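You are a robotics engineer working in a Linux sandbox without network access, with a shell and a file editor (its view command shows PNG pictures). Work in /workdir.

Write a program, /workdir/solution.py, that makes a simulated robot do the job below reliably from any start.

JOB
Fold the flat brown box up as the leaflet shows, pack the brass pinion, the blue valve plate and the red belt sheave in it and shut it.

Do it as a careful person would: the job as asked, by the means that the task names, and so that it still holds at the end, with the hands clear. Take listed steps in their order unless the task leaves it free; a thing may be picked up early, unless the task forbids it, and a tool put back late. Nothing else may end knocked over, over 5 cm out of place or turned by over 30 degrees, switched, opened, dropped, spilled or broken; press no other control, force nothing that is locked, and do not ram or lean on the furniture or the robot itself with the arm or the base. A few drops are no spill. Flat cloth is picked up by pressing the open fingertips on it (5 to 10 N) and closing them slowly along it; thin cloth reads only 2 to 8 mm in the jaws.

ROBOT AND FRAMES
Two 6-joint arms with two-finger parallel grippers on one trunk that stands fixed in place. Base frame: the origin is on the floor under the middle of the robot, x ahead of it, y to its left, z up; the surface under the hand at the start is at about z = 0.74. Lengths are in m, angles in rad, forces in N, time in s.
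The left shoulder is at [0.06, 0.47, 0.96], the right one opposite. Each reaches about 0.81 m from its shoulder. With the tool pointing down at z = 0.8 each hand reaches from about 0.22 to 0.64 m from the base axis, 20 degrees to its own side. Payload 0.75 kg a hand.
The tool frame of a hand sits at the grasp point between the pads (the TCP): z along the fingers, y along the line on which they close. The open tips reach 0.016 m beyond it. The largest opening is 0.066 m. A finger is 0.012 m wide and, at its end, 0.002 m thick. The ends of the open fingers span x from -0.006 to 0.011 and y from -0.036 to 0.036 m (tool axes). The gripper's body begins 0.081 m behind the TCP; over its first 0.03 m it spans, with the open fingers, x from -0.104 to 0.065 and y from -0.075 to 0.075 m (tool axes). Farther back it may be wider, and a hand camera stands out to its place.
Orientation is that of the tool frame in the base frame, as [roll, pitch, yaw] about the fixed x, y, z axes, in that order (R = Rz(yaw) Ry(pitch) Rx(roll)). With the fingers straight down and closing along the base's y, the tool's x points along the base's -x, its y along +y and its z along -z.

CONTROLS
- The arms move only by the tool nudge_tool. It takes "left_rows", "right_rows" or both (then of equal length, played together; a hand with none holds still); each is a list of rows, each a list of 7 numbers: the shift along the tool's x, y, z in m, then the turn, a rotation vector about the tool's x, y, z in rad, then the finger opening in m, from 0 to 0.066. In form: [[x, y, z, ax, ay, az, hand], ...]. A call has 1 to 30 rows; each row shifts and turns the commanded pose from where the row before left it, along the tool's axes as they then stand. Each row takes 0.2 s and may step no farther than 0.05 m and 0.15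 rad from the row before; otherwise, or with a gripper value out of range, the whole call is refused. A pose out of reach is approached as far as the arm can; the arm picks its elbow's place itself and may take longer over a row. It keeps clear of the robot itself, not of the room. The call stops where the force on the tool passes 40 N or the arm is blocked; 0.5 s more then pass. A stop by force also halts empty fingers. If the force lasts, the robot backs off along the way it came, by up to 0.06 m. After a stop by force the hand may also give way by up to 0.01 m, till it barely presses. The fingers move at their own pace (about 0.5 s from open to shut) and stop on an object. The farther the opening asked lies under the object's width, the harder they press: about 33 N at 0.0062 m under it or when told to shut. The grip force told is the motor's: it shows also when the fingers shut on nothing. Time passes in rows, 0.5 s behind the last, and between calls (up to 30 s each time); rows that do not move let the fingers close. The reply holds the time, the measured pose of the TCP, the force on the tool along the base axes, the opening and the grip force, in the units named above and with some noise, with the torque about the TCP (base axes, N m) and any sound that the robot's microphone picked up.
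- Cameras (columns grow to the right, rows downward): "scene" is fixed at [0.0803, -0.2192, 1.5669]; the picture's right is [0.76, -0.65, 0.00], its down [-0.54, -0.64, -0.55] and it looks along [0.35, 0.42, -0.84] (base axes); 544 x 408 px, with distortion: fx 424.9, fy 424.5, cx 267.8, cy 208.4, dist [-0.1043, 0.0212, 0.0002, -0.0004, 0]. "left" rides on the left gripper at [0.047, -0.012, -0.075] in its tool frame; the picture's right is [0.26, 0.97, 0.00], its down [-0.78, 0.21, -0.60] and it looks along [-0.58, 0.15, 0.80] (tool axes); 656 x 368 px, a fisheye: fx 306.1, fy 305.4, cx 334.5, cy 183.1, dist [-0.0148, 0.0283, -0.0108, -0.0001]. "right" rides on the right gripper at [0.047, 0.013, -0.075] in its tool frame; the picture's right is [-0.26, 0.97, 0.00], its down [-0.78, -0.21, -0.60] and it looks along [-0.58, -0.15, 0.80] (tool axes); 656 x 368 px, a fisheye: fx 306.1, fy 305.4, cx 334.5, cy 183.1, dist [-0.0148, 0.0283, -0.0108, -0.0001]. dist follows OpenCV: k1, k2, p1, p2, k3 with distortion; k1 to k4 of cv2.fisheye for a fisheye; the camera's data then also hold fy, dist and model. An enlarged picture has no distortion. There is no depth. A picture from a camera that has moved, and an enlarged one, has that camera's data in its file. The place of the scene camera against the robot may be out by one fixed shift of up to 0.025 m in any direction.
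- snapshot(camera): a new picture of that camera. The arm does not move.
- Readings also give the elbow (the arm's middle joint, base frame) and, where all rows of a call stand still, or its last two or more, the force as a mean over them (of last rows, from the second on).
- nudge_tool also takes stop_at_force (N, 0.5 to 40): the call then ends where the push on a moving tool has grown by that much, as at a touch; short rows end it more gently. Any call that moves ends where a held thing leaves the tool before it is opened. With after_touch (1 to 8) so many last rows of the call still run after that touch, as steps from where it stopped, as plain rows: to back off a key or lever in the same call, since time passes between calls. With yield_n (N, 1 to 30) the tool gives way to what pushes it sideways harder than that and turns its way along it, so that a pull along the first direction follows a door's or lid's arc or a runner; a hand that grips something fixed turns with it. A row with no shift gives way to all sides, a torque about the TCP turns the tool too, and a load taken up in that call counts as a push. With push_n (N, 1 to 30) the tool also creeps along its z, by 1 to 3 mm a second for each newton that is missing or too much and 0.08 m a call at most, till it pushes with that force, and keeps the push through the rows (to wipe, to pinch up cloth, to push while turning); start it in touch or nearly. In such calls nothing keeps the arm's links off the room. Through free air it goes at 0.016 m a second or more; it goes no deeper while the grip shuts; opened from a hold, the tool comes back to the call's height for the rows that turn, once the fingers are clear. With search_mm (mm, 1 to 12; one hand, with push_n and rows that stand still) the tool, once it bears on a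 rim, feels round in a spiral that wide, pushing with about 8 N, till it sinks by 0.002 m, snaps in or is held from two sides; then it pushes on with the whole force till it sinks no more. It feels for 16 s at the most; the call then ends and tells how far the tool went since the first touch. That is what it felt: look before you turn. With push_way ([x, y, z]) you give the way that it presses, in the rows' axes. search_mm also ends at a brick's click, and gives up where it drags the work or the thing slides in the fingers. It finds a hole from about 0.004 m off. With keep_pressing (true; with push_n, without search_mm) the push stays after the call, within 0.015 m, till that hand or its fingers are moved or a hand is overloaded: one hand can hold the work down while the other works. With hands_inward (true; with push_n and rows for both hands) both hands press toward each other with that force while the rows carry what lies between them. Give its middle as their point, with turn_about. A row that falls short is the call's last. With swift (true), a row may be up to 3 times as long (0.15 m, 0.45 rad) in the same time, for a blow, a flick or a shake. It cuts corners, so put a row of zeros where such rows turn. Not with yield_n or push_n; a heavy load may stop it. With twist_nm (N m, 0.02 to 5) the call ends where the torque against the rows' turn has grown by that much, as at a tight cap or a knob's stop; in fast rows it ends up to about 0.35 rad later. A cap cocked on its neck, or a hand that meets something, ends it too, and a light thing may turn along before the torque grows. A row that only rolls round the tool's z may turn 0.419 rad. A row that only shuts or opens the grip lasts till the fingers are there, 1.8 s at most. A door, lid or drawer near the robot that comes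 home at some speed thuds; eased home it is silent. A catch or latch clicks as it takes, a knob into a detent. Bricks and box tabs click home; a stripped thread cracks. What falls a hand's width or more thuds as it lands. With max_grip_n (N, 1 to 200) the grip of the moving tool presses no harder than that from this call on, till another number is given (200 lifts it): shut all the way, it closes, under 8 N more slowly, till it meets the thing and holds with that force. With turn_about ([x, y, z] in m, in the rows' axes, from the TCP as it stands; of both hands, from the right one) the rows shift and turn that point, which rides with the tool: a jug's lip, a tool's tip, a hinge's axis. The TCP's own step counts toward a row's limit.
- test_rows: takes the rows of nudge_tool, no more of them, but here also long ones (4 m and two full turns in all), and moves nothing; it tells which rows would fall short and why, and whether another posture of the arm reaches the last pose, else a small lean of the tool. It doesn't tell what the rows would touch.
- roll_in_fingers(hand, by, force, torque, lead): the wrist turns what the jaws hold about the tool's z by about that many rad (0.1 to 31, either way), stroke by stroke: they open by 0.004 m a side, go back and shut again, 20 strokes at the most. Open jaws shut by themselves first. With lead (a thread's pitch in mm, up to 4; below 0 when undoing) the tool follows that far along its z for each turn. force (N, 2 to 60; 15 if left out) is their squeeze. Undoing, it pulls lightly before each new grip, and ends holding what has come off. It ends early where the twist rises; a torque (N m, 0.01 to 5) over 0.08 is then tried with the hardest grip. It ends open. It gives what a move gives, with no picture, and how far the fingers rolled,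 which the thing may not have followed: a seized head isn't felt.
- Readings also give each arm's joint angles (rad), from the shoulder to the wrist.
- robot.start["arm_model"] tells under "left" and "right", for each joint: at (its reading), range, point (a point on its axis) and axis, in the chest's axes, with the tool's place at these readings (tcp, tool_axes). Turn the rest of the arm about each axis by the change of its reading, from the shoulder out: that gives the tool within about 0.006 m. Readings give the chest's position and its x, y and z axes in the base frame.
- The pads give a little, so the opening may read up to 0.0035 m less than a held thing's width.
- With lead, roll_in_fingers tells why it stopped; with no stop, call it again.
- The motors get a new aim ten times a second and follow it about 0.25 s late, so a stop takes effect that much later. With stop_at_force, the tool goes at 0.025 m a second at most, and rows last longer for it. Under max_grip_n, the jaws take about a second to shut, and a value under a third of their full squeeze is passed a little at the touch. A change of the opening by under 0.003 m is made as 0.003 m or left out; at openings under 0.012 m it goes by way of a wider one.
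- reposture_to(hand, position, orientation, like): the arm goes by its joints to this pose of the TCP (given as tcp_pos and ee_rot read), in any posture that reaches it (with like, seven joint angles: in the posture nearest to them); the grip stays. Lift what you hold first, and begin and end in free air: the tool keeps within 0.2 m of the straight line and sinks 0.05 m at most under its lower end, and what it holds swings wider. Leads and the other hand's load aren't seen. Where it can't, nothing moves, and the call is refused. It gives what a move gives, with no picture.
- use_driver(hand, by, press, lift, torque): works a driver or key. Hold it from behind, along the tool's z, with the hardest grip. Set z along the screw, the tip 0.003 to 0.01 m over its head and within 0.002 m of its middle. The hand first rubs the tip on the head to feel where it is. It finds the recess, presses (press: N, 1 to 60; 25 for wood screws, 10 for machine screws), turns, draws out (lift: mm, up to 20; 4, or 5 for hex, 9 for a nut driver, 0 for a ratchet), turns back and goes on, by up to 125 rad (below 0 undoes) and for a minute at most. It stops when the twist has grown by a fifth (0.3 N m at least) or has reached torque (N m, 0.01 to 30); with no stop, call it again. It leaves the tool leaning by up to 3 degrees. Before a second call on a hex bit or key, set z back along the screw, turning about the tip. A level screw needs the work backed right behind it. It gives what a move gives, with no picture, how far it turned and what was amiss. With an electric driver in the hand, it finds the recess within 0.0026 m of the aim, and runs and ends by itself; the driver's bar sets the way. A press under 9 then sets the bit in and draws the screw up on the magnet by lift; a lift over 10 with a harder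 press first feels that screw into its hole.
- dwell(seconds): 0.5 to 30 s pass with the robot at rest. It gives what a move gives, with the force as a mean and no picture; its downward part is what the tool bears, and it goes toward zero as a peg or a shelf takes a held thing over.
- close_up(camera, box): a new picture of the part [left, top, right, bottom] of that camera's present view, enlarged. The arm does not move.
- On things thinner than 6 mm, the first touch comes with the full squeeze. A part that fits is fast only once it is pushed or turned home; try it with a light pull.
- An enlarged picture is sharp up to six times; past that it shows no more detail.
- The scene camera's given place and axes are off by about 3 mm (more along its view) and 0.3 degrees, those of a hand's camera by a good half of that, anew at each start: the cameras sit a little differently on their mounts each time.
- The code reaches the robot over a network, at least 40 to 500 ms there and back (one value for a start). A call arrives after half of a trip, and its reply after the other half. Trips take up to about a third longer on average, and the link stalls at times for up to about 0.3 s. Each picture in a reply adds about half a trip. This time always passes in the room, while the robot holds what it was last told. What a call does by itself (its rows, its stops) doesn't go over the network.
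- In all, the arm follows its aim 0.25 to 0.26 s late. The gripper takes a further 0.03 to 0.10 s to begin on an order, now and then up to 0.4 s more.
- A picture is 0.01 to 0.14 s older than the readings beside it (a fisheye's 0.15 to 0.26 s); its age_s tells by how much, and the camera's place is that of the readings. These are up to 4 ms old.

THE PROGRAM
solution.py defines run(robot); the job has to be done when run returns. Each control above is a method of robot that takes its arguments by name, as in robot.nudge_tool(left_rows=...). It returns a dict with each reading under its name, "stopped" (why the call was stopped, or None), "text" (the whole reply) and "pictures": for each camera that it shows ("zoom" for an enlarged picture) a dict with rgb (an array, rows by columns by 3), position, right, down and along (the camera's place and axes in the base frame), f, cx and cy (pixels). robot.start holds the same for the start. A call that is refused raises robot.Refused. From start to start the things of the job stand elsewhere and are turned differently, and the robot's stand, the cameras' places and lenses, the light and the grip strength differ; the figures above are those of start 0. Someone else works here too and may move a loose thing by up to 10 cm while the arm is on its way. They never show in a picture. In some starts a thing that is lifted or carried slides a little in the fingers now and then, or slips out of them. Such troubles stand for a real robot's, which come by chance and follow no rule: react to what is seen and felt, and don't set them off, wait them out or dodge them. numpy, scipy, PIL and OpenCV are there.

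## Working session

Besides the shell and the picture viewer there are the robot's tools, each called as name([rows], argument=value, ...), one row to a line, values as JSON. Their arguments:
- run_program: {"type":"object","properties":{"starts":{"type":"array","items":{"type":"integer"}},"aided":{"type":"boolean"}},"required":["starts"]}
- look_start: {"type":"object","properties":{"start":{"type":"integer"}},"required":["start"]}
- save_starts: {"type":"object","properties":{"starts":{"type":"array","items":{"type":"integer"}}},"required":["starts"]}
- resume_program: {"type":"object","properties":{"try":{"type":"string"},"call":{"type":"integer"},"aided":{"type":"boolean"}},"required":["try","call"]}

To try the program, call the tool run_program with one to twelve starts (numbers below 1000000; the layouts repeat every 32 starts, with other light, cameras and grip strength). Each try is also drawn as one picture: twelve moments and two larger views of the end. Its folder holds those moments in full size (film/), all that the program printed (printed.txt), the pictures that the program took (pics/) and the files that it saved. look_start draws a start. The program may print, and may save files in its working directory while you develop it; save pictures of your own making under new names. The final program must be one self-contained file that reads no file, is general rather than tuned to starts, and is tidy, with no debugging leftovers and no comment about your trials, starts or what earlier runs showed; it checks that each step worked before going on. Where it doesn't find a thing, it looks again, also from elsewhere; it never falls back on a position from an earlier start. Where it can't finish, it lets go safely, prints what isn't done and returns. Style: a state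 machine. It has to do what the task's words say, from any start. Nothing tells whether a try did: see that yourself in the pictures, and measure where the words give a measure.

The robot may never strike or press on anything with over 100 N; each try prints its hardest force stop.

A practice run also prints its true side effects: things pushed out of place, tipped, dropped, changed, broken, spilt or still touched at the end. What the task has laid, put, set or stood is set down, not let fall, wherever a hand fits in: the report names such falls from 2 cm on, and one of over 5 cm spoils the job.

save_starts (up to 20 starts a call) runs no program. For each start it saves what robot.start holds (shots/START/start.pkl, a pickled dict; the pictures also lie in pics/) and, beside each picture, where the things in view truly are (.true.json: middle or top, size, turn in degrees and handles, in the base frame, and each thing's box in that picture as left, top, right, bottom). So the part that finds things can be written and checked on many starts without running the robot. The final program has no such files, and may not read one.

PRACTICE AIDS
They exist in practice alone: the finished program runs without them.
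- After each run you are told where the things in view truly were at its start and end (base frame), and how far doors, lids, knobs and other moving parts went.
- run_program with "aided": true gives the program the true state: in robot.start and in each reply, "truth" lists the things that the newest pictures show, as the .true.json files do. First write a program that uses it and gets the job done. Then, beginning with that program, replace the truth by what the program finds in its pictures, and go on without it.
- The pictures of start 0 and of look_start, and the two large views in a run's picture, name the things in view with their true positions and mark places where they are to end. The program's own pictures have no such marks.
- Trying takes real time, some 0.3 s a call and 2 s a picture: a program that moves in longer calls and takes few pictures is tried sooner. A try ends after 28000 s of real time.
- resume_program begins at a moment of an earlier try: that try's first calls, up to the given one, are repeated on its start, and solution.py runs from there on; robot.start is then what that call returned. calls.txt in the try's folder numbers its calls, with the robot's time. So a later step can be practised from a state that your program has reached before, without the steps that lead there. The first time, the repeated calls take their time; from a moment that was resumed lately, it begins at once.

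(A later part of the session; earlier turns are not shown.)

```bash
cd /workdir; wc -l dev/*.py; cat dev/10_math.py dev/20_box.py dev/30_arm.py
```

```text
   58 dev/10_math.py
  131 dev/20_box.py
  215 dev/30_arm.py
  268 dev/40_sight.py
   65 dev/45_parts.py
  376 dev/50_job.py
  157 dev/60_pack.py
   72 dev/70_lid.py
    4 dev/80_job.py
   18 dev/dbg.py
   30 dev/dry.py
   38 dev/geo.py
  112 dev/harness.py
    8 dev/load.py
   11 dev/mont.py
 1563 total
"""Folds the flat mailer box, packs three parts in it and shuts it."""
import re
from collections import namedtuple
from functools import partial

import cv2
import numpy as np
from scipy.ndimage import map_coordinates
from scipy.spatial.transform import Rotation

TABLE = 0.74
UP = np.array([0.0, 0.0, 1.0])


class Trouble(Exception):
    """A step did not work out."""


def unit(v):
    v = np.asarray(v, float)
    return v / np.linalg.norm(v, axis=-1, keepdims=True)


def rotation(vector):
    return Rotation.from_rotvec(vector).as_matrix()


def rotvec(matrix):
    return Rotation.from_matrix(matrix).as_rotvec()


def rz(a):
    c, s = np.cos(a), np.sin(a)
    return np.array([[c, -s, 0], [s, c, 0], [0, 0, 1.0]])


def ry(a):
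    c, s = np.cos(a), np.sin(a)
    return np.array([[c, 0, s], [0, 1.0, 0], [-s, 0, c]])


def sin(degrees):
    return np.sin(np.radians(degrees))


def cos(degrees):
    return np.cos(np.radians(degrees))


def wrap(a):
    return (a + np.pi) % (2 * np.pi) - np.pi


def tool_axes(along, closing):
    """Tool orientation with the fingers along one direction, closing as nearly as may be along the other."""
    z = unit(along)
    y = unit(closing - z * np.dot(closing, z))
    return np.stack([np.cross(y, z), y, z], 1)


# The blank: outlines in mm in the frame of its base (u across, v toward the lid, w up)

HALF = 0.0015
SIDE = [(91.5, -75), (136.5, -75), (136.5, 75), (91.5, 75)]
FRONT_EAR = [(94, -73.5), (94, -133), (125, -133), (135, -113), (135, -73.5)]
BACK_EAR = [(94, 73.5), (135, 73.5), (135, 105), (125, 125.5), (94, 125.5)]
WING = [(86, 127.5), (92, 129), (98, 132), (107, 140.5), (116, 152.5), (124.5, 168), (124.5, 244), (86, 258)]


def mirrored(outline):
    return [(-u, v) for u, v in outline[::-1]]


def symmetric(half):
    return half + mirrored(half)


# name: parent, a point on the crease, the axis about which it folds up, outline
PANELS = {
    "base": (None, (0, 0), (0, 0), symmetric([(91.5, -76.5), (91.5, 76.5)])),
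    "far side": ("base", (91.5, 0), (0, -1), SIDE),
    "near side": ("base", (-91.5, 0), (0, 1), mirrored(SIDE)),
    "far front ear": ("far side", (0, -73.5), (-1, 0), FRONT_EAR),
    "near front ear": ("near side", (0, -73.5), (-1, 0), mirrored(FRONT_EAR)),
    "far back ear": ("far side", (0, 73.5), (1, 0), BACK_EAR),
    "near back ear": ("near side", (0, 73.5), (1, 0), mirrored(BACK_EAR)),
    "front wall": ("base", (0, -76.5), (-1, 0), symmetric([(93, -123), (93, -83), (91.5, -76.5)])),
    "wall top": ("front wall", (0, -121.5), (-1, 0), symmetric([(88.5, -128.2), (88.5, -121.5)])),
    "inner wall": ("wall top", (0, -128.2), (-1, 0),
                   symmetric([(33, -172.5), (34, -176), (66, -176), (67, -172.5), (85.5, -172.5), (88.5, -128.2)])),
    "back wall": ("base", (0, 76.5), (1, 0), symmetric([(91.5, 76.5), (91.5, 123)])),
    "lid": ("back wall", (0, 121.5), (1, 0), symmetric([(88, 121.5), (88, 266.5)])),
    "far wing": ("lid", (86, 0), (0, -1), WING),
    "near wing": ("lid", (-86, 0), (0, 1), mirrored(WING)),
    "flap": ("lid", (0, 265), (1, 0), symmetric([(83, 265), (71, 302)])),
}
NAMES = list(PANELS)
CREASES = NAMES[1:]


def carried_by(name):
    """The creases between a panel and the base."""
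    return [] if name == "base" else [name] + carried_by(PANELS[name][0])


def outline_samples(spacing=3.0):
    rows = []
    for index, name in enumerate(NAMES):
        corners = np.array(PANELS[name][3], float)
        for a, b in zip(corners, np.roll(corners, -1, 0)):
            length = np.linalg.norm(b - a)
            t = (b - a) / length
            rows += [(index, *(a + t * s), t[1], -t[0]) for s in np.arange(2, length - 1.9, spacing)]
    rows = np.array(rows)
    flat = np.zeros(len(rows))
    return rows[:, 0].astype(int), np.c_[rows[:, 1:3] / 1000, flat], np.c_[rows[:, 3:], flat]


def panel_raster(name):
    """The panel drawn at two pixels a mm, with the middle of the base at row 400 and column 300."""
    image = np.zeros((1040, 600), np.uint8)
    cv2.fillPoly(image, [np.int32((np.array(PANELS[name][3]) * 2 + (300, 400)) * 16)], 1, shift=4)
    return image.astype(bool)


EDGE_PANEL, EDGE_POINT, EDGE_NORMAL = outline_samples()
RASTERS = [panel_raster(name) for name in NAMES]
CARRIES = np.array([[crease in carried_by(name) for crease in CREASES] for name in NAMES])


class Box:
    """Where the box is and how far each crease is folded (degrees)."""

    def __init__(self, x=0.0, y=0.0, yaw=0.0):
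        self.origin = np.array([x, y, TABLE + HALF])
        self.axes = rz(yaw)
        self.angle = dict.fromkeys(CREASES, 0.0)

    @property
    def yaw(self):
        return np.arctan2(self.axes[1, 0], self.axes[0, 0])

    @property
    def footprint(self):
        corners = [self.on(name, *corner)[:2] for name in NAMES for corner in PANELS[name][3]]
        return cv2.convexHull(np.float32(corners))[:, 0]

    def copy(self, angles=()):
        other = Box()
        other.origin, other.axes, other.angle = self.origin.copy(), self.axes.copy(), {**self.angle, **dict(angles)}
        return other

    def frame(self, name):
        """Rotation and shift that take a panel from the flat blank to its place."""
        if name == "base":
            return self.axes, self.origin
        parent, pivot, axis, _ = PANELS[name]
        axes, shift = self.frame(parent)
        pivot = np.array([*pivot, 0]) / 1000
        turned = axes @ rotation(np.array([*axis, 0]) * np.radians(self.angle[name]))
        return turned, shift + (axes - turned) @ pivot

    def at(self, u, v, w):
        """The place at u and v from the middle of the base and w over its underside, in mm."""
        return self.origin + self.axes @ (np.array([u, v, w]) / 1000 - HALF * UP)

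    def local(self, point):
        return (self.axes.T @ (point - self.origin) + HALF * UP) * 1000

    def way(self, u, v, w):
        return self.axes @ np.array([u, v, w], float)

    def on(self, name, u, v, w=0.0):
        """The place of a point of the blank, w mm off the panel's middle toward its inner face."""
        axes, shift = self.frame(name)
        return shift + axes @ np.array([u, v, w]) / 1000

    def cast(self, eye, rays):
        """For each ray from the eye: the nearest panel that it hits (or -1) and how far along the ray."""
        hit, depth = np.full(len(rays), -1), np.full(len(rays), np.inf)
        for index, name in enumerate(NAMES):
            axes, shift = self.frame(name)
            start, way = axes.T @ (eye - shift), rays @ axes
            for height in (-HALF, 0, HALF):
                far = (height - start[2]) / (way[:, 2] + 1e-12)
                cell = np.rint(np.clip((start[:2] + way[:, :2] * far[:, None]) * 2000 + (300, 400), 0, (599, 1039)))
                met = RASTERS[index][cell[:, 1].astype(int), cell[:, 0].astype(int)] & (far > 0) & (far < depth)
                hit[met], depth[met] = index, far[met]
        return hit, depth


# The arms. A pose is that of the point where the shut fingertips meet.

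UPPER_ARM, BEND, FOREARM, HAND = 0.30586, 0.1961, 0.300, 0.1997
TIP = np.array([0.0025, 0.0, 0.016])
OPEN = 0.066
LOWEST = np.array([-3.0, -1.75, 0.40, -3.0, -1.78, -3.0])
HIGHEST = np.array([3.0, 1.20, 3.00, 3.0, 2.14, 3.0])
STIFFNESS = np.array([73.0, 280.0, 215.0, 58.0, 85.0, 25.0])
FRICTION = np.array([4.7, 12.5, 8.0, 2.0, 1.5, 5.0]) / 1000
SAG = np.array([0.0, -8.0, 3.0, 0.0, -2.5, 0.0]) / 1000

Step = namedtuple("Step", "q opening force")


class OutOfReach(Trouble):
    pass


class Arm:
    """One arm: its kinematics, what is known of its errors, and the steps that it is to take next."""

    def __init__(self, name, reply):
        self.name = name
        self.side = 1 if name == "left" else -1
        self.shoulder = np.array([0.06, 0.47 * self.side, reply["chest position"][2]])
        self.signs = np.array([-1, 1, 1, -1, 1, -1.0]) if name == "left" else np.ones(6)
        self.offset, self.shift, self.bias = np.zeros(6), np.zeros(3), SAG.copy()
        self.read(reply)
        self.anchor(self.opening)

    def chain(self, q):
        """Fingertip pose and Jacobian of a faultless arm."""
        waist = rz(q[0])
        elbow = self.shoulder + waist @ ry(q[1] + BEND)[:, 2] * UPPER_ARM
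        forearm = waist @ ry(q[1] + q[2])
        wrist = elbow + forearm[:, 2] * FOREARM
        rolled = forearm @ rz(q[3])
        axes = rolled @ ry(q[4]) @ rz(q[5])
        tip = wrist + axes @ (TIP + HAND * UP)
        turns = np.array([UP, waist[:, 1], waist[:, 1], forearm[:, 2], rolled[:, 1], axes[:, 2]])
        points = np.array([self.shoulder, self.shoulder, elbow, wrist, wrist, wrist])
        return tip, axes, np.vstack([np.cross(turns, tip - points).T, turns.T])

    def place(self, q):
        """The true pose at these joint readings."""
        tip, axes, _ = self.chain(q + self.offset)
        return tip + self.shift, axes

    def solve(self, tip, axes, near):
        """The joint readings, nearest to those given, at which the true pose is this one."""
        d = tip - self.shift - axes @ (TIP + HAND * UP) - self.shoulder
        c = (d @ d - UPPER_ARM ** 2 - FOREARM ** 2) / (2 * UPPER_ARM * FOREARM)
        if abs(c) > 1:
            raise OutOfReach(f"the {self.name} arm does not reach {np.round(tip, 3)}")
        bend = np.arccos(c)
        q1 = np.arctan2(d[1], d[0])
        q2 = np.arctan2(np.hypot(d[0], d[1]), d[2]) - np.arctan2(FOREARM * np.sin(bend), UPPER_ARM + FOREARM * c) - BEND
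        m = (rz(q1) @ ry(q2 + bend + BEND)).T @ axes
        q4, q5, q6 = np.arctan2(m[1, 2], m[0, 2]), np.arccos(np.clip(m[2, 2], -1, 1)), np.arctan2(m[2, 1], -m[2, 0])
        both = wrap(np.array([[q1, q2, bend + BEND, q4, q5, q6],
                              [q1, q2, bend + BEND, q4 + np.pi, -q5, q6 + np.pi]]) - self.offset)
        q = min(both, key=lambda q: np.abs(q - near).sum())
        if (q < LOWEST).any() or (q > HIGHEST).any():
            raise OutOfReach(f"the {self.name} arm meets a joint limit at {np.round(tip, 3)}")
        return q

    def read(self, reply):
        """Blends the readings of the joints and of the tool into one set of joint angles."""
        joints = reply[self.name + "_joint angles"]
        q = np.array(joints[:2] + joints[3:]) * self.signs
        tip, axes, jacobian = self.chain(q)
        told = Rotation.from_euler("xyz", reply[self.name + "_ee_rot"]).as_matrix()
        miss = np.r_[reply[self.name + "_tcp_pos"] + axes @ TIP - tip, rotvec(told @ axes.T)]
        weight = 1 / np.array([0.0003] * 3 + [0.002] * 3)
        system = np.vstack([jacobian * weight[:, None], np.eye(6) / 0.0007])
        self.q = q + np.linalg.lstsq(system, np.r_[miss * weight, np.zeros(6)], rcond=None)[0]
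        self.opening = reply[self.name + "_gripper_width"]
        self.force = np.array(reply[self.name + "_contact_force"])

    def anchor(self, opening):
        """The robot's own aim now is the pose that it reads."""
        self.aim, self.way, self.steps = self.q.copy(), np.zeros(6), []
        self.done = Step(self.q.copy(), min(opening, OPEN), np.zeros(3))

    @property
    def last(self):
        return self.steps[-1] if self.steps else self.done

    @property
    def pose(self):
        return self.place(self.q)

    @property
    def target(self):
        return self.place(self.last.q)

    @property
    def miss(self):
        return self.pose[0] - self.place(self.done.q)[0]

    def line(self, tip=None, axes=None, opening=None, force=None, pace=0.02, rows=1):
        """Queues a straight move, pace m a row. The force is what the tool is to press with at its end."""
        first = self.last
        start, was = self.target
        tip, axes = start if tip is None else np.asarray(tip), was if axes is None else axes
        opening = first.opening if opening is None else opening
        force = first.force if force is None else np.asarray(force, float)
        turn = rotvec(was.T @ axes)
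        rows = max(rows, int(np.ceil(max(np.linalg.norm(tip - start), 0.25 * np.linalg.norm(turn)) / pace)))
        for share in np.arange(1, rows + 1) / rows:
            q = self.solve(start + (tip - start) * share, was @ rotation(turn * share), self.last.q)
            self.steps.append(Step(q, opening, first.force + (force - first.force) * share))

    def swing(self, tip, axes, opening=None):
        """Queues a move by the joints that eases to its end."""
        first = self.last
        q = self.solve(tip, axes, first.q * [1, 1, 1, 0.3, 0, 0.3] + [0, 0, 0, 0, 1, 0])
        probes = [self.chain(first.q + (q - first.q) * share) for share in np.linspace(0, 1, 9)]
        rows = 2 + int(8 * max(max(np.linalg.norm(b[0] - a[0]) / 0.042, np.linalg.norm(rotvec(a[1].T @ b[1])) / 0.13)
                               for a, b in zip(probes, probes[1:])))
        shares = np.cumsum(np.minimum(np.arange(rows, 0, -1) ** 2, 6))
        self.steps += [Step(first.q + (q - first.q) * share, first.opening if opening is None else opening, np.zeros(3))
                       for share in shares / shares[-1]]

    def wait(self, rows=1, opening=None):
        self.steps += [self.last if opening is None else self.last._replace(opening=opening)] * rows

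    def command(self, step):
        """The joint aims that bring the arm to a step against its friction, its sag and the load."""
        was, now = (s.q + self.chain(s.q)[2][:3].T @ s.force / STIFFNESS for s in (self.done, step))
        if step.force[2] < -15 and np.allclose(step.q, self.done.q, atol=1e-4):
            was = step.q
        self.way, self.done = np.clip(self.way + (now - was) / 0.001, -1, 1), step
        return now + self.bias + FRICTION * self.way

    def learn(self):
        """Takes note of how far from its aim a free arm has come to rest."""
        if not self.done.force.any() and self.target[0][2] > TABLE + 0.015 and np.linalg.norm(self.miss) < 0.012:
            self.bias = self.bias + 0.5 * (self.done.q - self.q)

    def row(self, aim, opening):
        (tip, axes, _), (new_tip, new_axes, _) = self.chain(self.aim), self.chain(aim)
        self.aim = aim
        shift = axes.T @ (new_tip - new_axes @ TIP - tip) + TIP
        return [*map(float, shift), *map(float, rotvec(axes.T @ new_axes)), float(np.clip(opening, 0, OPEN))]

    def parts(self, aim):
        """Into how many rows the way to this aim has to be cut."""
        (tip, axes, _), (new_tip, new_axes, _) = self.chain(self.aim), self.chain(aim)
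        return 1 + int(max(np.linalg.norm(new_tip - tip) / 0.045, np.linalg.norm(rotvec(axes.T @ new_axes)) / 0.14))


class Arms:
    """Plays the queued steps of both arms together."""

    def __init__(self, robot):
        self.robot, self.reply = robot, robot.start
        self.left, self.right = self.both = Arm("left", robot.start), Arm("right", robot.start)

    def take(self, reply):
        self.reply = reply
        for arm in self.both:
            arm.read(reply)

    def level(self):
        """Lets the arm with fewer steps wait for the other."""
        longest = max(len(arm.steps) for arm in self.both)
        for arm in self.both:
            arm.wait(longest - len(arm.steps))

    def rows(self, plan):
        """One call's rows from the start of the plan, and for each row the entry of the plan that it leads to."""
        rows, entries = {arm.name + "_rows": [] for arm in self.both}, []
        for index, entry in enumerate(plan):
            parts = max(arm.parts(aim) for arm, (aim, _) in zip(self.both, entry))
            if len(entries) + parts > 30:
                break
            for left in range(parts, 0, -1):
                for arm, (aim, opening) in zip(self.both, entry):
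                    rows[arm.name + "_rows"].append(arm.row(arm.aim + (aim - arm.aim) / left, opening))
            entries += [index] * parts
        return rows, entries

    def play(self, carrying=False, **options):
        """Card that slips from between the fingers stops a call too; the move then goes on."""
        travelling = [arm for arm in self.both if np.abs(arm.last.q - arm.done.q).max() > 0.05 and not carrying]
        idle = [arm for arm in self.both if not arm.steps]
        self.level()
        plan = [[(arm.aim if arm in idle else arm.command(step), step.opening) for arm, step in zip(self.both, steps)]
                for steps in zip(self.left.steps, self.right.steps)]
        for arm in self.both:
            arm.steps = []
        self.heard, slips = "", 0
        while plan:
            rows, entries = self.rows(plan)
            self.take(self.robot.nudge_tool(**rows, **options))
            text, stop = self.reply["text"], self.reply["stopped"] or ""
            self.heard += "".join(line for line in text.splitlines() if "sound" in line or "heard" in line)
            if not stop and "out of reach" not in text and "would meet" not in text:
                plan = plan[entries[-1] + 1:]
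                continue
            row = re.search(r"row (\d+)", stop)
            plan = plan[entries[min(int(row[1]), len(entries)) - 1 if row else -1]:]
            if carrying or slips > 10 or "held thing" not in stop:
                for arm, (_, opening) in zip(self.both, plan[0]):
                    arm.anchor(opening)
                raise Trouble(f"a move was cut short: {stop or text[-200:]}")
            self.halted(self.both, stop)
            slips += 1
            for arm in self.both:
                arm.aim = arm.q.copy()
        for arm in travelling:
            arm.learn()
```

```bash
cd /workdir; cat dev/50_job.py
```

```text
# The job

DOWN = np.diag([-1.0, 1.0, -1.0])
SAFE = TABLE + 0.08


def finger_corners(axes, outward, opening, depth):
    """The corners of the finger on the outward side, from its tip up to that height over the tool's point."""
    side, corners = np.sign(axes[:, 1] @ outward), []
    for a in (1, -1):
        for thickness, flare in ((0.0, 0.087), (0.0015, 0.42)):
            end, edge = axes @ [0.0055 * a, side * (opening / 2 + thickness), 0], axes @ [0.36 * a, side * flare, -1]
            corners += [end, end + edge * (depth - end[2]) / edge[2]]
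    return np.array(corners)


class Hands:
    """Looking, travelling and the ways of handling card that all steps share."""

    def __init__(self, robot):
        self.robot, self.arms = robot, Arms(robot)
        self.left, self.right = self.arms.both
        self.tracker = Tracker(self.arms)
        self.scene = View(robot.start["pictures"]["scene"], "scene")
        self.parts = parts()

    @property
    def box(self):
        return self.tracker.box

    def view(self, arm=None):
        camera = arm.name if arm else "scene"
        view = View(self.robot.snapshot(camera=camera)["pictures"][camera], camera, arm)
        view.correct(self.tracker.mount[camera])
        return view

    def overview(self, middle, size):
        """An enlarged picture of the scene camera round a point."""
        whole = self.scene
        whole.correct(self.tracker.mount["scene"])
        limits = np.array(whole.rgb.shape[1::-1]) - 1
        half = size * whole.picture["f"] / np.linalg.norm(middle - whole.eye) * np.array([4 / 3, 1])
        half = np.minimum(half, limits / 2)
        centre = np.clip(whole.project(middle), half, limits - half)
        frame = [int(x) for x in (*(centre - half), *(centre + half))]
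        view = View(self.robot.close_up(camera="scene", box=frame)["pictures"]["zoom"], "scene")
        view.correct(self.tracker.mount["scene"])
        return view

    def look(self, mm=2.0, degrees=1.0, wide=False, folds=()):
        """Finds the box anew with all cameras, and the creases that may have moved within these bounds."""
        self.arms.play()
        tracker = self.tracker
        tracker.loosen(mm, degrees)
        views = [self.overview(self.box.at(0, 50, 20), 0.22), self.view(self.left), self.view(self.right)]
        for crease, low, high in folds:
            angles = np.arange(low, high + 1, 3.0)
            scores = tracker.scan(views, crease, angles) - 1.0 * np.abs(angles - self.box.angle[crease])
            tracker.expect(crease, angles[scores.argmax()], 6)
            self.scanned(crease, angles, scores)
        return [tracker.update(view, wide) for view in views]

    def tool(self, toward_u, toward_v, closing):
        """Tool axes that lean by so many degrees from straight down; closing is a heading on the box."""
        along = self.box.way(np.tan(np.radians(toward_u)), np.tan(np.radians(toward_v)), -1)
        return tool_axes(along, self.box.way(cos(closing), sin(closing), 0))

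    @staticmethod
    def upright(arm, point, roll):
        """Tool axes that lean away from the shoulder no more than it takes to reach the point."""
        heading = np.arctan2(*(point - arm.shoulder)[1::-1])
        for lean in np.arange(0, 50, 0.5):
            axes = rz(heading) @ ry(-np.radians(lean)) @ DOWN @ rz(np.radians(roll))
            if np.linalg.norm(point - (HAND + TIP[2]) * axes[:, 2] - arm.shoulder) < 0.555:
                break
        return axes

    @staticmethod
    def rise(arm, height=SAFE):
        if arm.last.force.any():
            arm.line(force=np.zeros(3), rows=2)
        tip = arm.target[0]
        if tip[2] < height:
            arm.line([tip[0], tip[1], height], pace=0.025)

    def hover(self, arm, tip, axes, opening, height=SAFE):
        """Travels to a place over this one."""
        self.rise(arm, height)
        arm.swing(np.array([tip[0], tip[1], max(height, tip[2])]), axes, opening)

    @staticmethod
    def land(arm, tip, force):
        """Comes down until the lowest corner of the fingertips bears on the point's level."""
        tip = tip + UP * 0.0055 * abs(arm.target[1][2, 0])
        if arm.target[0][2] > tip[2] + 0.02:
            arm.line(tip + 0.02 * UP, pace=0.025)
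        arm.line(tip, pace=0.007)
        arm.line(force=-force * UP, rows=2 + int(force / 10))

    def pin(self, arm, u, v, axes, force=25.0, w=3):
        """Holds the card down with the shut fingertips."""
        self.hover(arm, self.box.at(u, v, w), axes, 0.0)
        self.arms.level()
        self.land(arm, self.box.at(u, v, w - 1), force)

    def drag(self, goal, *arms):
        """Slides the box under the hands that pin it."""
        box = self.box
        spots = [box.local(arm.target[0]) for arm in arms]
        rows = 2 + int(max(np.linalg.norm(goal.at(*spot) - box.at(*spot)) for spot in spots) / 0.012)
        for arm, spot in zip(arms, spots):
            arm.line(force=arm.last.force + 0.35 * abs(arm.last.force[2]) * unit(goal.at(*spot) - box.at(*spot) + 1e-9))
        turn = wrap(goal.yaw - box.yaw)
        for share in np.arange(1, rows + 1) / rows:
            between = Box(*(box.origin + (goal.origin - box.origin) * share)[:2], box.yaw + turn * share)
            for arm, spot in zip(arms, spots):
                tip = between.at(*spot)
                arm.line(tip, self.upright(arm, tip, -90 * arm.side) if len(arms) > 1 else None, pace=0.03)
        for arm in arms:
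            arm.wait(1)
            arm.line(force=arm.last.force * UP)
        self.arms.play()
        box.axes = goal.axes
        box.origin = box.origin + np.mean([arm.pose[0] - box.at(*spot) for arm, spot in zip(arms, spots)], 0) * (1, 1, 0)

    def shift(self, arm, x, y):
        """Slides the box there under the one hand that pins it."""
        self.drag(Box(x, y, self.box.yaw), arm)


class Flap:
    """A panel whose neighbour lies flat, and the finger that works on it from outside."""

    def __init__(self, box, name, along, width, axes, opening):
        _, pivot, axis, _ = PANELS[name]
        self.name, self.width, self.axes, self.opening = name, width / 1000, axes, opening
        self.crease = box.at(*(np.array(pivot) + along * np.abs(axis)), 1.5)
        self.out = box.way(axis[1] * -1, axis[0], 0)
        self.finger = axes[:, 1] * np.sign(axes[:, 1] @ self.out) * opening / 2

    def spoke(self, degrees):
        return self.out * cos(degrees) + UP * sin(degrees)

    def tip(self, degrees, radius, under=HALF):
        """Where the tool is when its outer finger is at the panel's outer face."""
        return self.crease + radius * self.spoke(degrees) - under * self.spoke(degrees + 90) - self.finger


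class Card(Hands):
    def calibrate(self):
        for lean, spin, height in ((0, 0, 0.20), (40, -80, 0.10), (15, 80, 0.12), (45, 20, 0.09)):
            for arm in self.arms.both:
                axes = rz(-arm.side * (1.0 + lean / 80)) @ ry(-np.radians(lean)) @ DOWN @ rz(np.radians(spin))
                arm.swing(np.array([0.38, 0.08 + 0.14 * arm.side, TABLE + height]), axes)
            self.look(0, 0, wide=True)

    def place_blank(self, goal):
        for _ in range(4):
            if np.linalg.norm(self.box.origin - goal.origin) < 0.008 and abs(wrap(self.box.yaw - goal.yaw)) < 0.045:
                return
            for arm, v in ((self.left, 70), (self.right, -150)):
                self.hover(arm, self.box.at(0, v, 3), self.upright(arm, self.box.at(0, v, 3), -90 * arm.side), 0.0)
            self.arms.level()
            for arm, v in ((self.left, 70), (self.right, -150)):
                self.land(arm, self.box.at(0, v, 2), 18)
            self.arms.level()
            self.drag(goal, self.left, self.right)
            for arm in self.arms.both:
                self.rise(arm)
            self.look(20, 10, wide=True)
        raise Trouble("the blank could not be slid into place")

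    def raise_edge(self, arm, holder, flap, push, top):
        """Lifts a flat panel's edge by friction."""
        start = flap.tip(0, flap.width + 0.006)
        self.land(arm, start, 4)
        drop = arm.target[0] - start
        self.arms.level()
        holder.line(force=holder.last.force + 0.5 * push * flap.out, rows=4)
        arm.line(flap.tip(0, flap.width) + drop, force=-push * flap.out - 5 * UP, rows=4)
        arm.wait(1)
        self.probe('pushed')
        arm.line(force=-push * flap.out, rows=2)
        for degrees in np.linspace(0, top, 2 + int(np.radians(top) * flap.width / 0.0025))[1:]:
            lift = min(1, degrees / 16) * min(5.0, 0.25 / flap.width)
            press = np.interp(degrees, (8, 34), (push, 6))
            arm.line(flap.tip(degrees, flap.width) + drop, force=lift * flap.spoke(degrees + 90) - press * flap.spoke(0.85 * degrees))
        arm.wait(1)
        self.probe('lifted')

    def let_down(self, arm, holder, flap):
        """Draws the finger back from a raised edge."""
        self.arms.level()
        holder.line(force=holder.last.force * UP, rows=2)
        arm.line(force=np.zeros(3), rows=2)
        tip = arm.target[0]
        reach = (flap.tip(0, flap.width + 0.012) - tip) @ flap.out
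        arm.line(tip + reach * flap.out + 0.008 * UP, pace=0.015)

    def bend(self, arm, flap, peak, moment):
        """Gets behind a raised panel, bends it past upright and waits for the crease to set."""
        now, radius = self.box.angle[flap.name], flap.width - 0.011
        drop = UP * 0.0055 * abs(flap.axes[2, 0])
        under = min(0.009, max(0.003, flap.width * sin(now)))
        outside = flap.tip(now, flap.width) + drop - under * UP + (0.010 + 0.01 * (now > 45)) * flap.out
        arm.line(outside + (under + 0.02) * UP, flap.axes, flap.opening, pace=0.025)
        arm.line(outside, pace=0.012)
        arm.line(flap.tip(now, flap.width) + drop - under * UP, force=-6 * flap.out * (now < 30), rows=3)
        self.probe('under')
        for degrees in np.arange(now + 6, 61, 6):
            push = 0.6 * moment / flap.width * flap.spoke(degrees + 90) - 5 * cos(1.5 * degrees) * flap.spoke(degrees)
            arm.line(flap.tip(degrees, flap.width) + drop - under * UP, force=push)
        self.probe('60')
        for degrees in np.linspace(max(now, 66), peak, 15):
            push = np.interp(degrees, (66, 160), (0.55, 1)) * moment / radius
            arm.line(flap.tip(degrees, radius) + drop * np.interp(degrees, (90, 130), (0, 1)), force=push * flap.spoke(degrees + 90))
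            if 100 < degrees < 107: self.probe('100')
        for _ in range(3):
            arm.wait(2)
            self.arms.play()
            short = -arm.miss @ flap.spoke(peak + 90)
            self.probe(f'short {short*1000:.1f}')
            if short < 0.001:
                break
            arm.line(force=arm.last.force + min(4, 1 + 600 * short) * flap.spoke(peak + 90), rows=2)
        arm.wait(16)
        self.probe('peak')
        arm.line(force=np.zeros(3), rows=3)
        arm.line(arm.target[0] * (1, 1, 0) + (flap.crease[2] + flap.width + 0.012) * UP + 0.012 * flap.out, pace=0.008)
        self.tracker.expect(flap.name, 0.585 * peak, 6)


class Folding(Card):
    def fold_side(self, name):
        sign = 1 if name == "far" else -1
        arm, holder = self.left, self.right

        def flap(v):
            return Flap(self.box, name + " side", v, 45, self.tool(-11 * sign, -22 if sign > 0 else -12, 180 + 10 * sign), OPEN)

        if sign < 0:
            self.hover(arm, self.box.at(0, 110, 0), flap(5).axes, OPEN)
        self.hover(arm, flap(5).tip(0, 0.054), flap(5).axes, OPEN)
        self.pin(holder, -40 if sign > 0 else 30, -20, self.tool(6, 32, 0))
        self.look()
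        self.raise_edge(arm, holder, flap(5), 14, 36)
        self.let_down(arm, holder, flap(5))
        self.tracker.expect(name + " side", 16, 8)
        self.look(3, 2, folds=[(name + " side", 0, 40)])
        self.bend(arm, flap(50), 151, 0.3)
        for ear in (" front ear", " back ear"):
            self.tracker.expect(name + ear, -20, 12)
        self.rise(arm)
        self.look(3, 2, folds=[(name + " side", 0, 120), (name + " front ear", -60, 30), (name + " back ear", -60, 30)])

    def fold_ear(self, arm, name, axes, peak):
        """Sweeps one fingertip round the corner with the ear before it; low at first, or the side would tip in."""
        side, (_, v), _, outline = PANELS[name]
        u, opening = PANELS[side][1][0], 0.036
        radius = (max(abs(corner[1] - v) for corner in outline) - 15) / 1000

        def place(degrees, clear=0.0):
            along = self.box.way(-np.sign(u) * sin(degrees), np.sign(v) * cos(degrees), 0)
            inward = self.box.way(-np.sign(u) * cos(degrees), -np.sign(v) * sin(degrees), 0)
            height = np.interp(degrees, (60, 110), (13, 26))
            corners = finger_corners(axes, self.box.way(u, 0, 0), opening, (42 - height) / 1000)
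            tip = self.box.at(u, v, height) + (radius - corners[::2].mean(0) @ along) * along
            return tip - (max(corners @ inward) + HALF + clear) * inward, inward

        first = min(self.box.angle[name], 60) - 8
        self.hover(arm, place(first, 0.005)[0], axes, opening)
        arm.line(place(first, 0.005)[0], pace=0.015)
        for degrees in np.linspace(first, peak, 20):
            tip, inward = place(degrees)
            arm.line(tip, force=np.interp(degrees, (first, first + 30, 150), (0, 1.5, 2.5)) * inward)
            if 40 < degrees < 50: self.probe('ear')
        arm.wait(12)
        self.probe('ear')
        for degrees in np.linspace(peak - 15, 70, 4):
            arm.line(place(degrees)[0], force=np.zeros(3))
        self.rise(arm)
        self.tracker.expect(name, 0.55 * peak, 8)
        self.tracker.expect(side, self.box.angle[side] - 4, 5)

    def square_side(self, arm, side, axes):
        """Pushes a side upright until its ears stand on the base."""
        sign, opening = np.sign(PANELS[side][1][0]), 0.036
        out = self.box.way(sign, 0, 0)
        finger = axes[:, 1] * np.sign(axes[:, 1] @ out) * opening / 2
        outside, against = (self.box.at(sign * u, -40, 38) - finger for u in (109, 93))
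        self.hover(arm, outside, axes, opening)
        arm.line(outside, pace=0.015)
        arm.line(against, force=-3 * out, rows=4)
        arm.wait(3)
        self.probe('square')
        arm.line((outside + against) / 2, force=np.zeros(3), rows=2)
        self.rise(arm)
        self.tracker.expect(side, 89, 3)

    def fold_ears(self, end):
        arm, holder = (self.left, self.right) if end == "back" else (self.right, self.left)
        if end == "back":
            spot, leans = (0, -35, self.tool(0, 32, 0)), {"far": (0, -24, 180), "near": (0, -20, 180)}
        else:
            spot, leans = (0, 35, self.tool(0, -30, 180)), {"far": (4, 32, 0), "near": (0, 22, 0)}
        self.hover(arm, self.box.at(0, 130 * arm.side, 0), self.tool(*leans["near"]), 0.036)
        self.pin(holder, *spot, 22)
        if end == "front":
            self.shift(holder, 0.385, 0.02)
        for side in ("near", "far"):
            self.look()
            name = f"{side} {end} ear"
            self.fold_ear(arm, name, self.tool(*leans[side]), 155)
            self.look(3, 2, folds=[(name, -45, 120)])

    def front_spot(self, wall, top, inner, radius):
        """Where a point of the inner wall's outer face is at these angles: mm inside the wall's crease and over it."""
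        folded = self.box.copy({"front wall": wall, "wall top": top, "inner wall": inner})
        return folded.local(folded.on("inner wall", 0, -128.2 - radius, -1.5))[1:] + (76.5, -1.5)

    def kink_front(self, arm, holder):
        """Lifts the inner wall's edge and pushes it on, so that the wall top takes a set."""
        flap = Flap(self.box, "front wall", 0, 96, arm.target[1], OPEN)
        self.raise_edge(arm, holder, flap, 14, 12)
        for share in np.linspace(0, 1, 11)[1:]:
            a, b = self.front_spot(*np.array([4, 10, 8]) + share * np.array([8, 35, 5]), 44.3)
            push = np.interp(share, (0, 0.3, 1), (14, 10, 7)), np.interp(share, (0, 0.3, 1), (-0.5, 0.5, 0))
            arm.line(self.box.at(0, a - 76.5, b - 0.5) - flap.finger, force=self.box.way(0, *push))
        arm.wait(3)
        self.probe('kinked')
        self.let_down(arm, holder, flap)
        for crease, angle, spread in (("front wall", 2, 2), ("wall top", 20, 8), ("inner wall", 2, 2)):
            self.tracker.expect(crease, angle, spread)

    def at_front(self, arm, a, b, elevation, gap, push, **how):
        """Moves the front fingertip a mm inside the front wall's crease and b mm over it."""
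        centre = self.box.at(0, a - 76.5 - gap / 2 * sin(elevation), b + 1.5 - gap / 2 * cos(elevation))
        arm.line(centre, self.tool(0, 90 - elevation, 90), gap / 1000, self.box.way(0, *push), **how)

    def roll_over(self, arm):
        """The front finger raises the wall and rolls it over the ears; the rear finger keeps it upright."""
        bent, go = self.box.angle["wall top"], partial(self.at_front, arm)
        a, b = self.front_spot(2, bent, 2, 44.3)
        go(a - 14, b + 15, 58, 0, (0, 0))
        go(a - 10, max(4, b - 16), 58, 0, (0, 0))
        go(a + 1, max(4, b - 16), 58, 0, (4, 0), rows=3)
        self.probe('under')
        for wall in np.r_[3:10:2, np.linspace(12, 88, 16)]:
            top, inner = np.interp(wall, (2, 12), (bent, bent + 14)), np.interp(wall, (2, 12), (2, 9))
            edge, spot = (self.front_spot(wall, top, inner, r) for r in (44.3, np.interp(wall, (50, 80), (29, 22))))
            inside = np.interp(wall + top + inner, (70, 100), (0, 1))
            spot = (1 - inside) * (edge + (1, -16)) + inside * spot
            tilt = max(70, wall + top + inner)
            go(*spot, 58, np.interp(wall, (45, 88), (0, 66)), 4.5 * np.array([sin(tilt), cos(tilt)]))
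            if wall == 12 or 28 < wall < 33: self.probe(int(wall))
        self.probe('upright')
        for turn in np.linspace(bent + 23, 145, 16)[1:]:
            top = min(92, turn - 12)
            spot = self.front_spot(90, top, turn - top, np.interp(turn, (105, 140), (22, 29)))
            elevation, rear = np.interp(turn, (80, 150), (58, 87)), np.interp(turn, (85, 100, 130), (-30, -12, -1.5))
            push = np.interp(turn, (35, 55, 120, 180), (6, 10, 10, 8)) * np.array([max(0, cos(turn)), -max(0.3, sin(turn))])
            go(*spot, elevation, min(66, (spot[0] - rear) / sin(elevation)), push)
        self.probe('rolled')

    def fold_front(self):
        arm, holder = self.right, self.left
        flap = Flap(self.box, "front wall", 0, 96, self.tool(8, 16, 80), OPEN)
        self.hover(arm, flap.tip(0, 0.105), flap.axes, OPEN)
        self.pin(holder, 0, 40, self.tool(0, -32, 180))
        self.look()
        self.kink_front(arm, holder)
        self.look(3, 2, folds=[("wall top", 0, 70)])
        self.roll_over(arm)
        self.look(3, 2)
```

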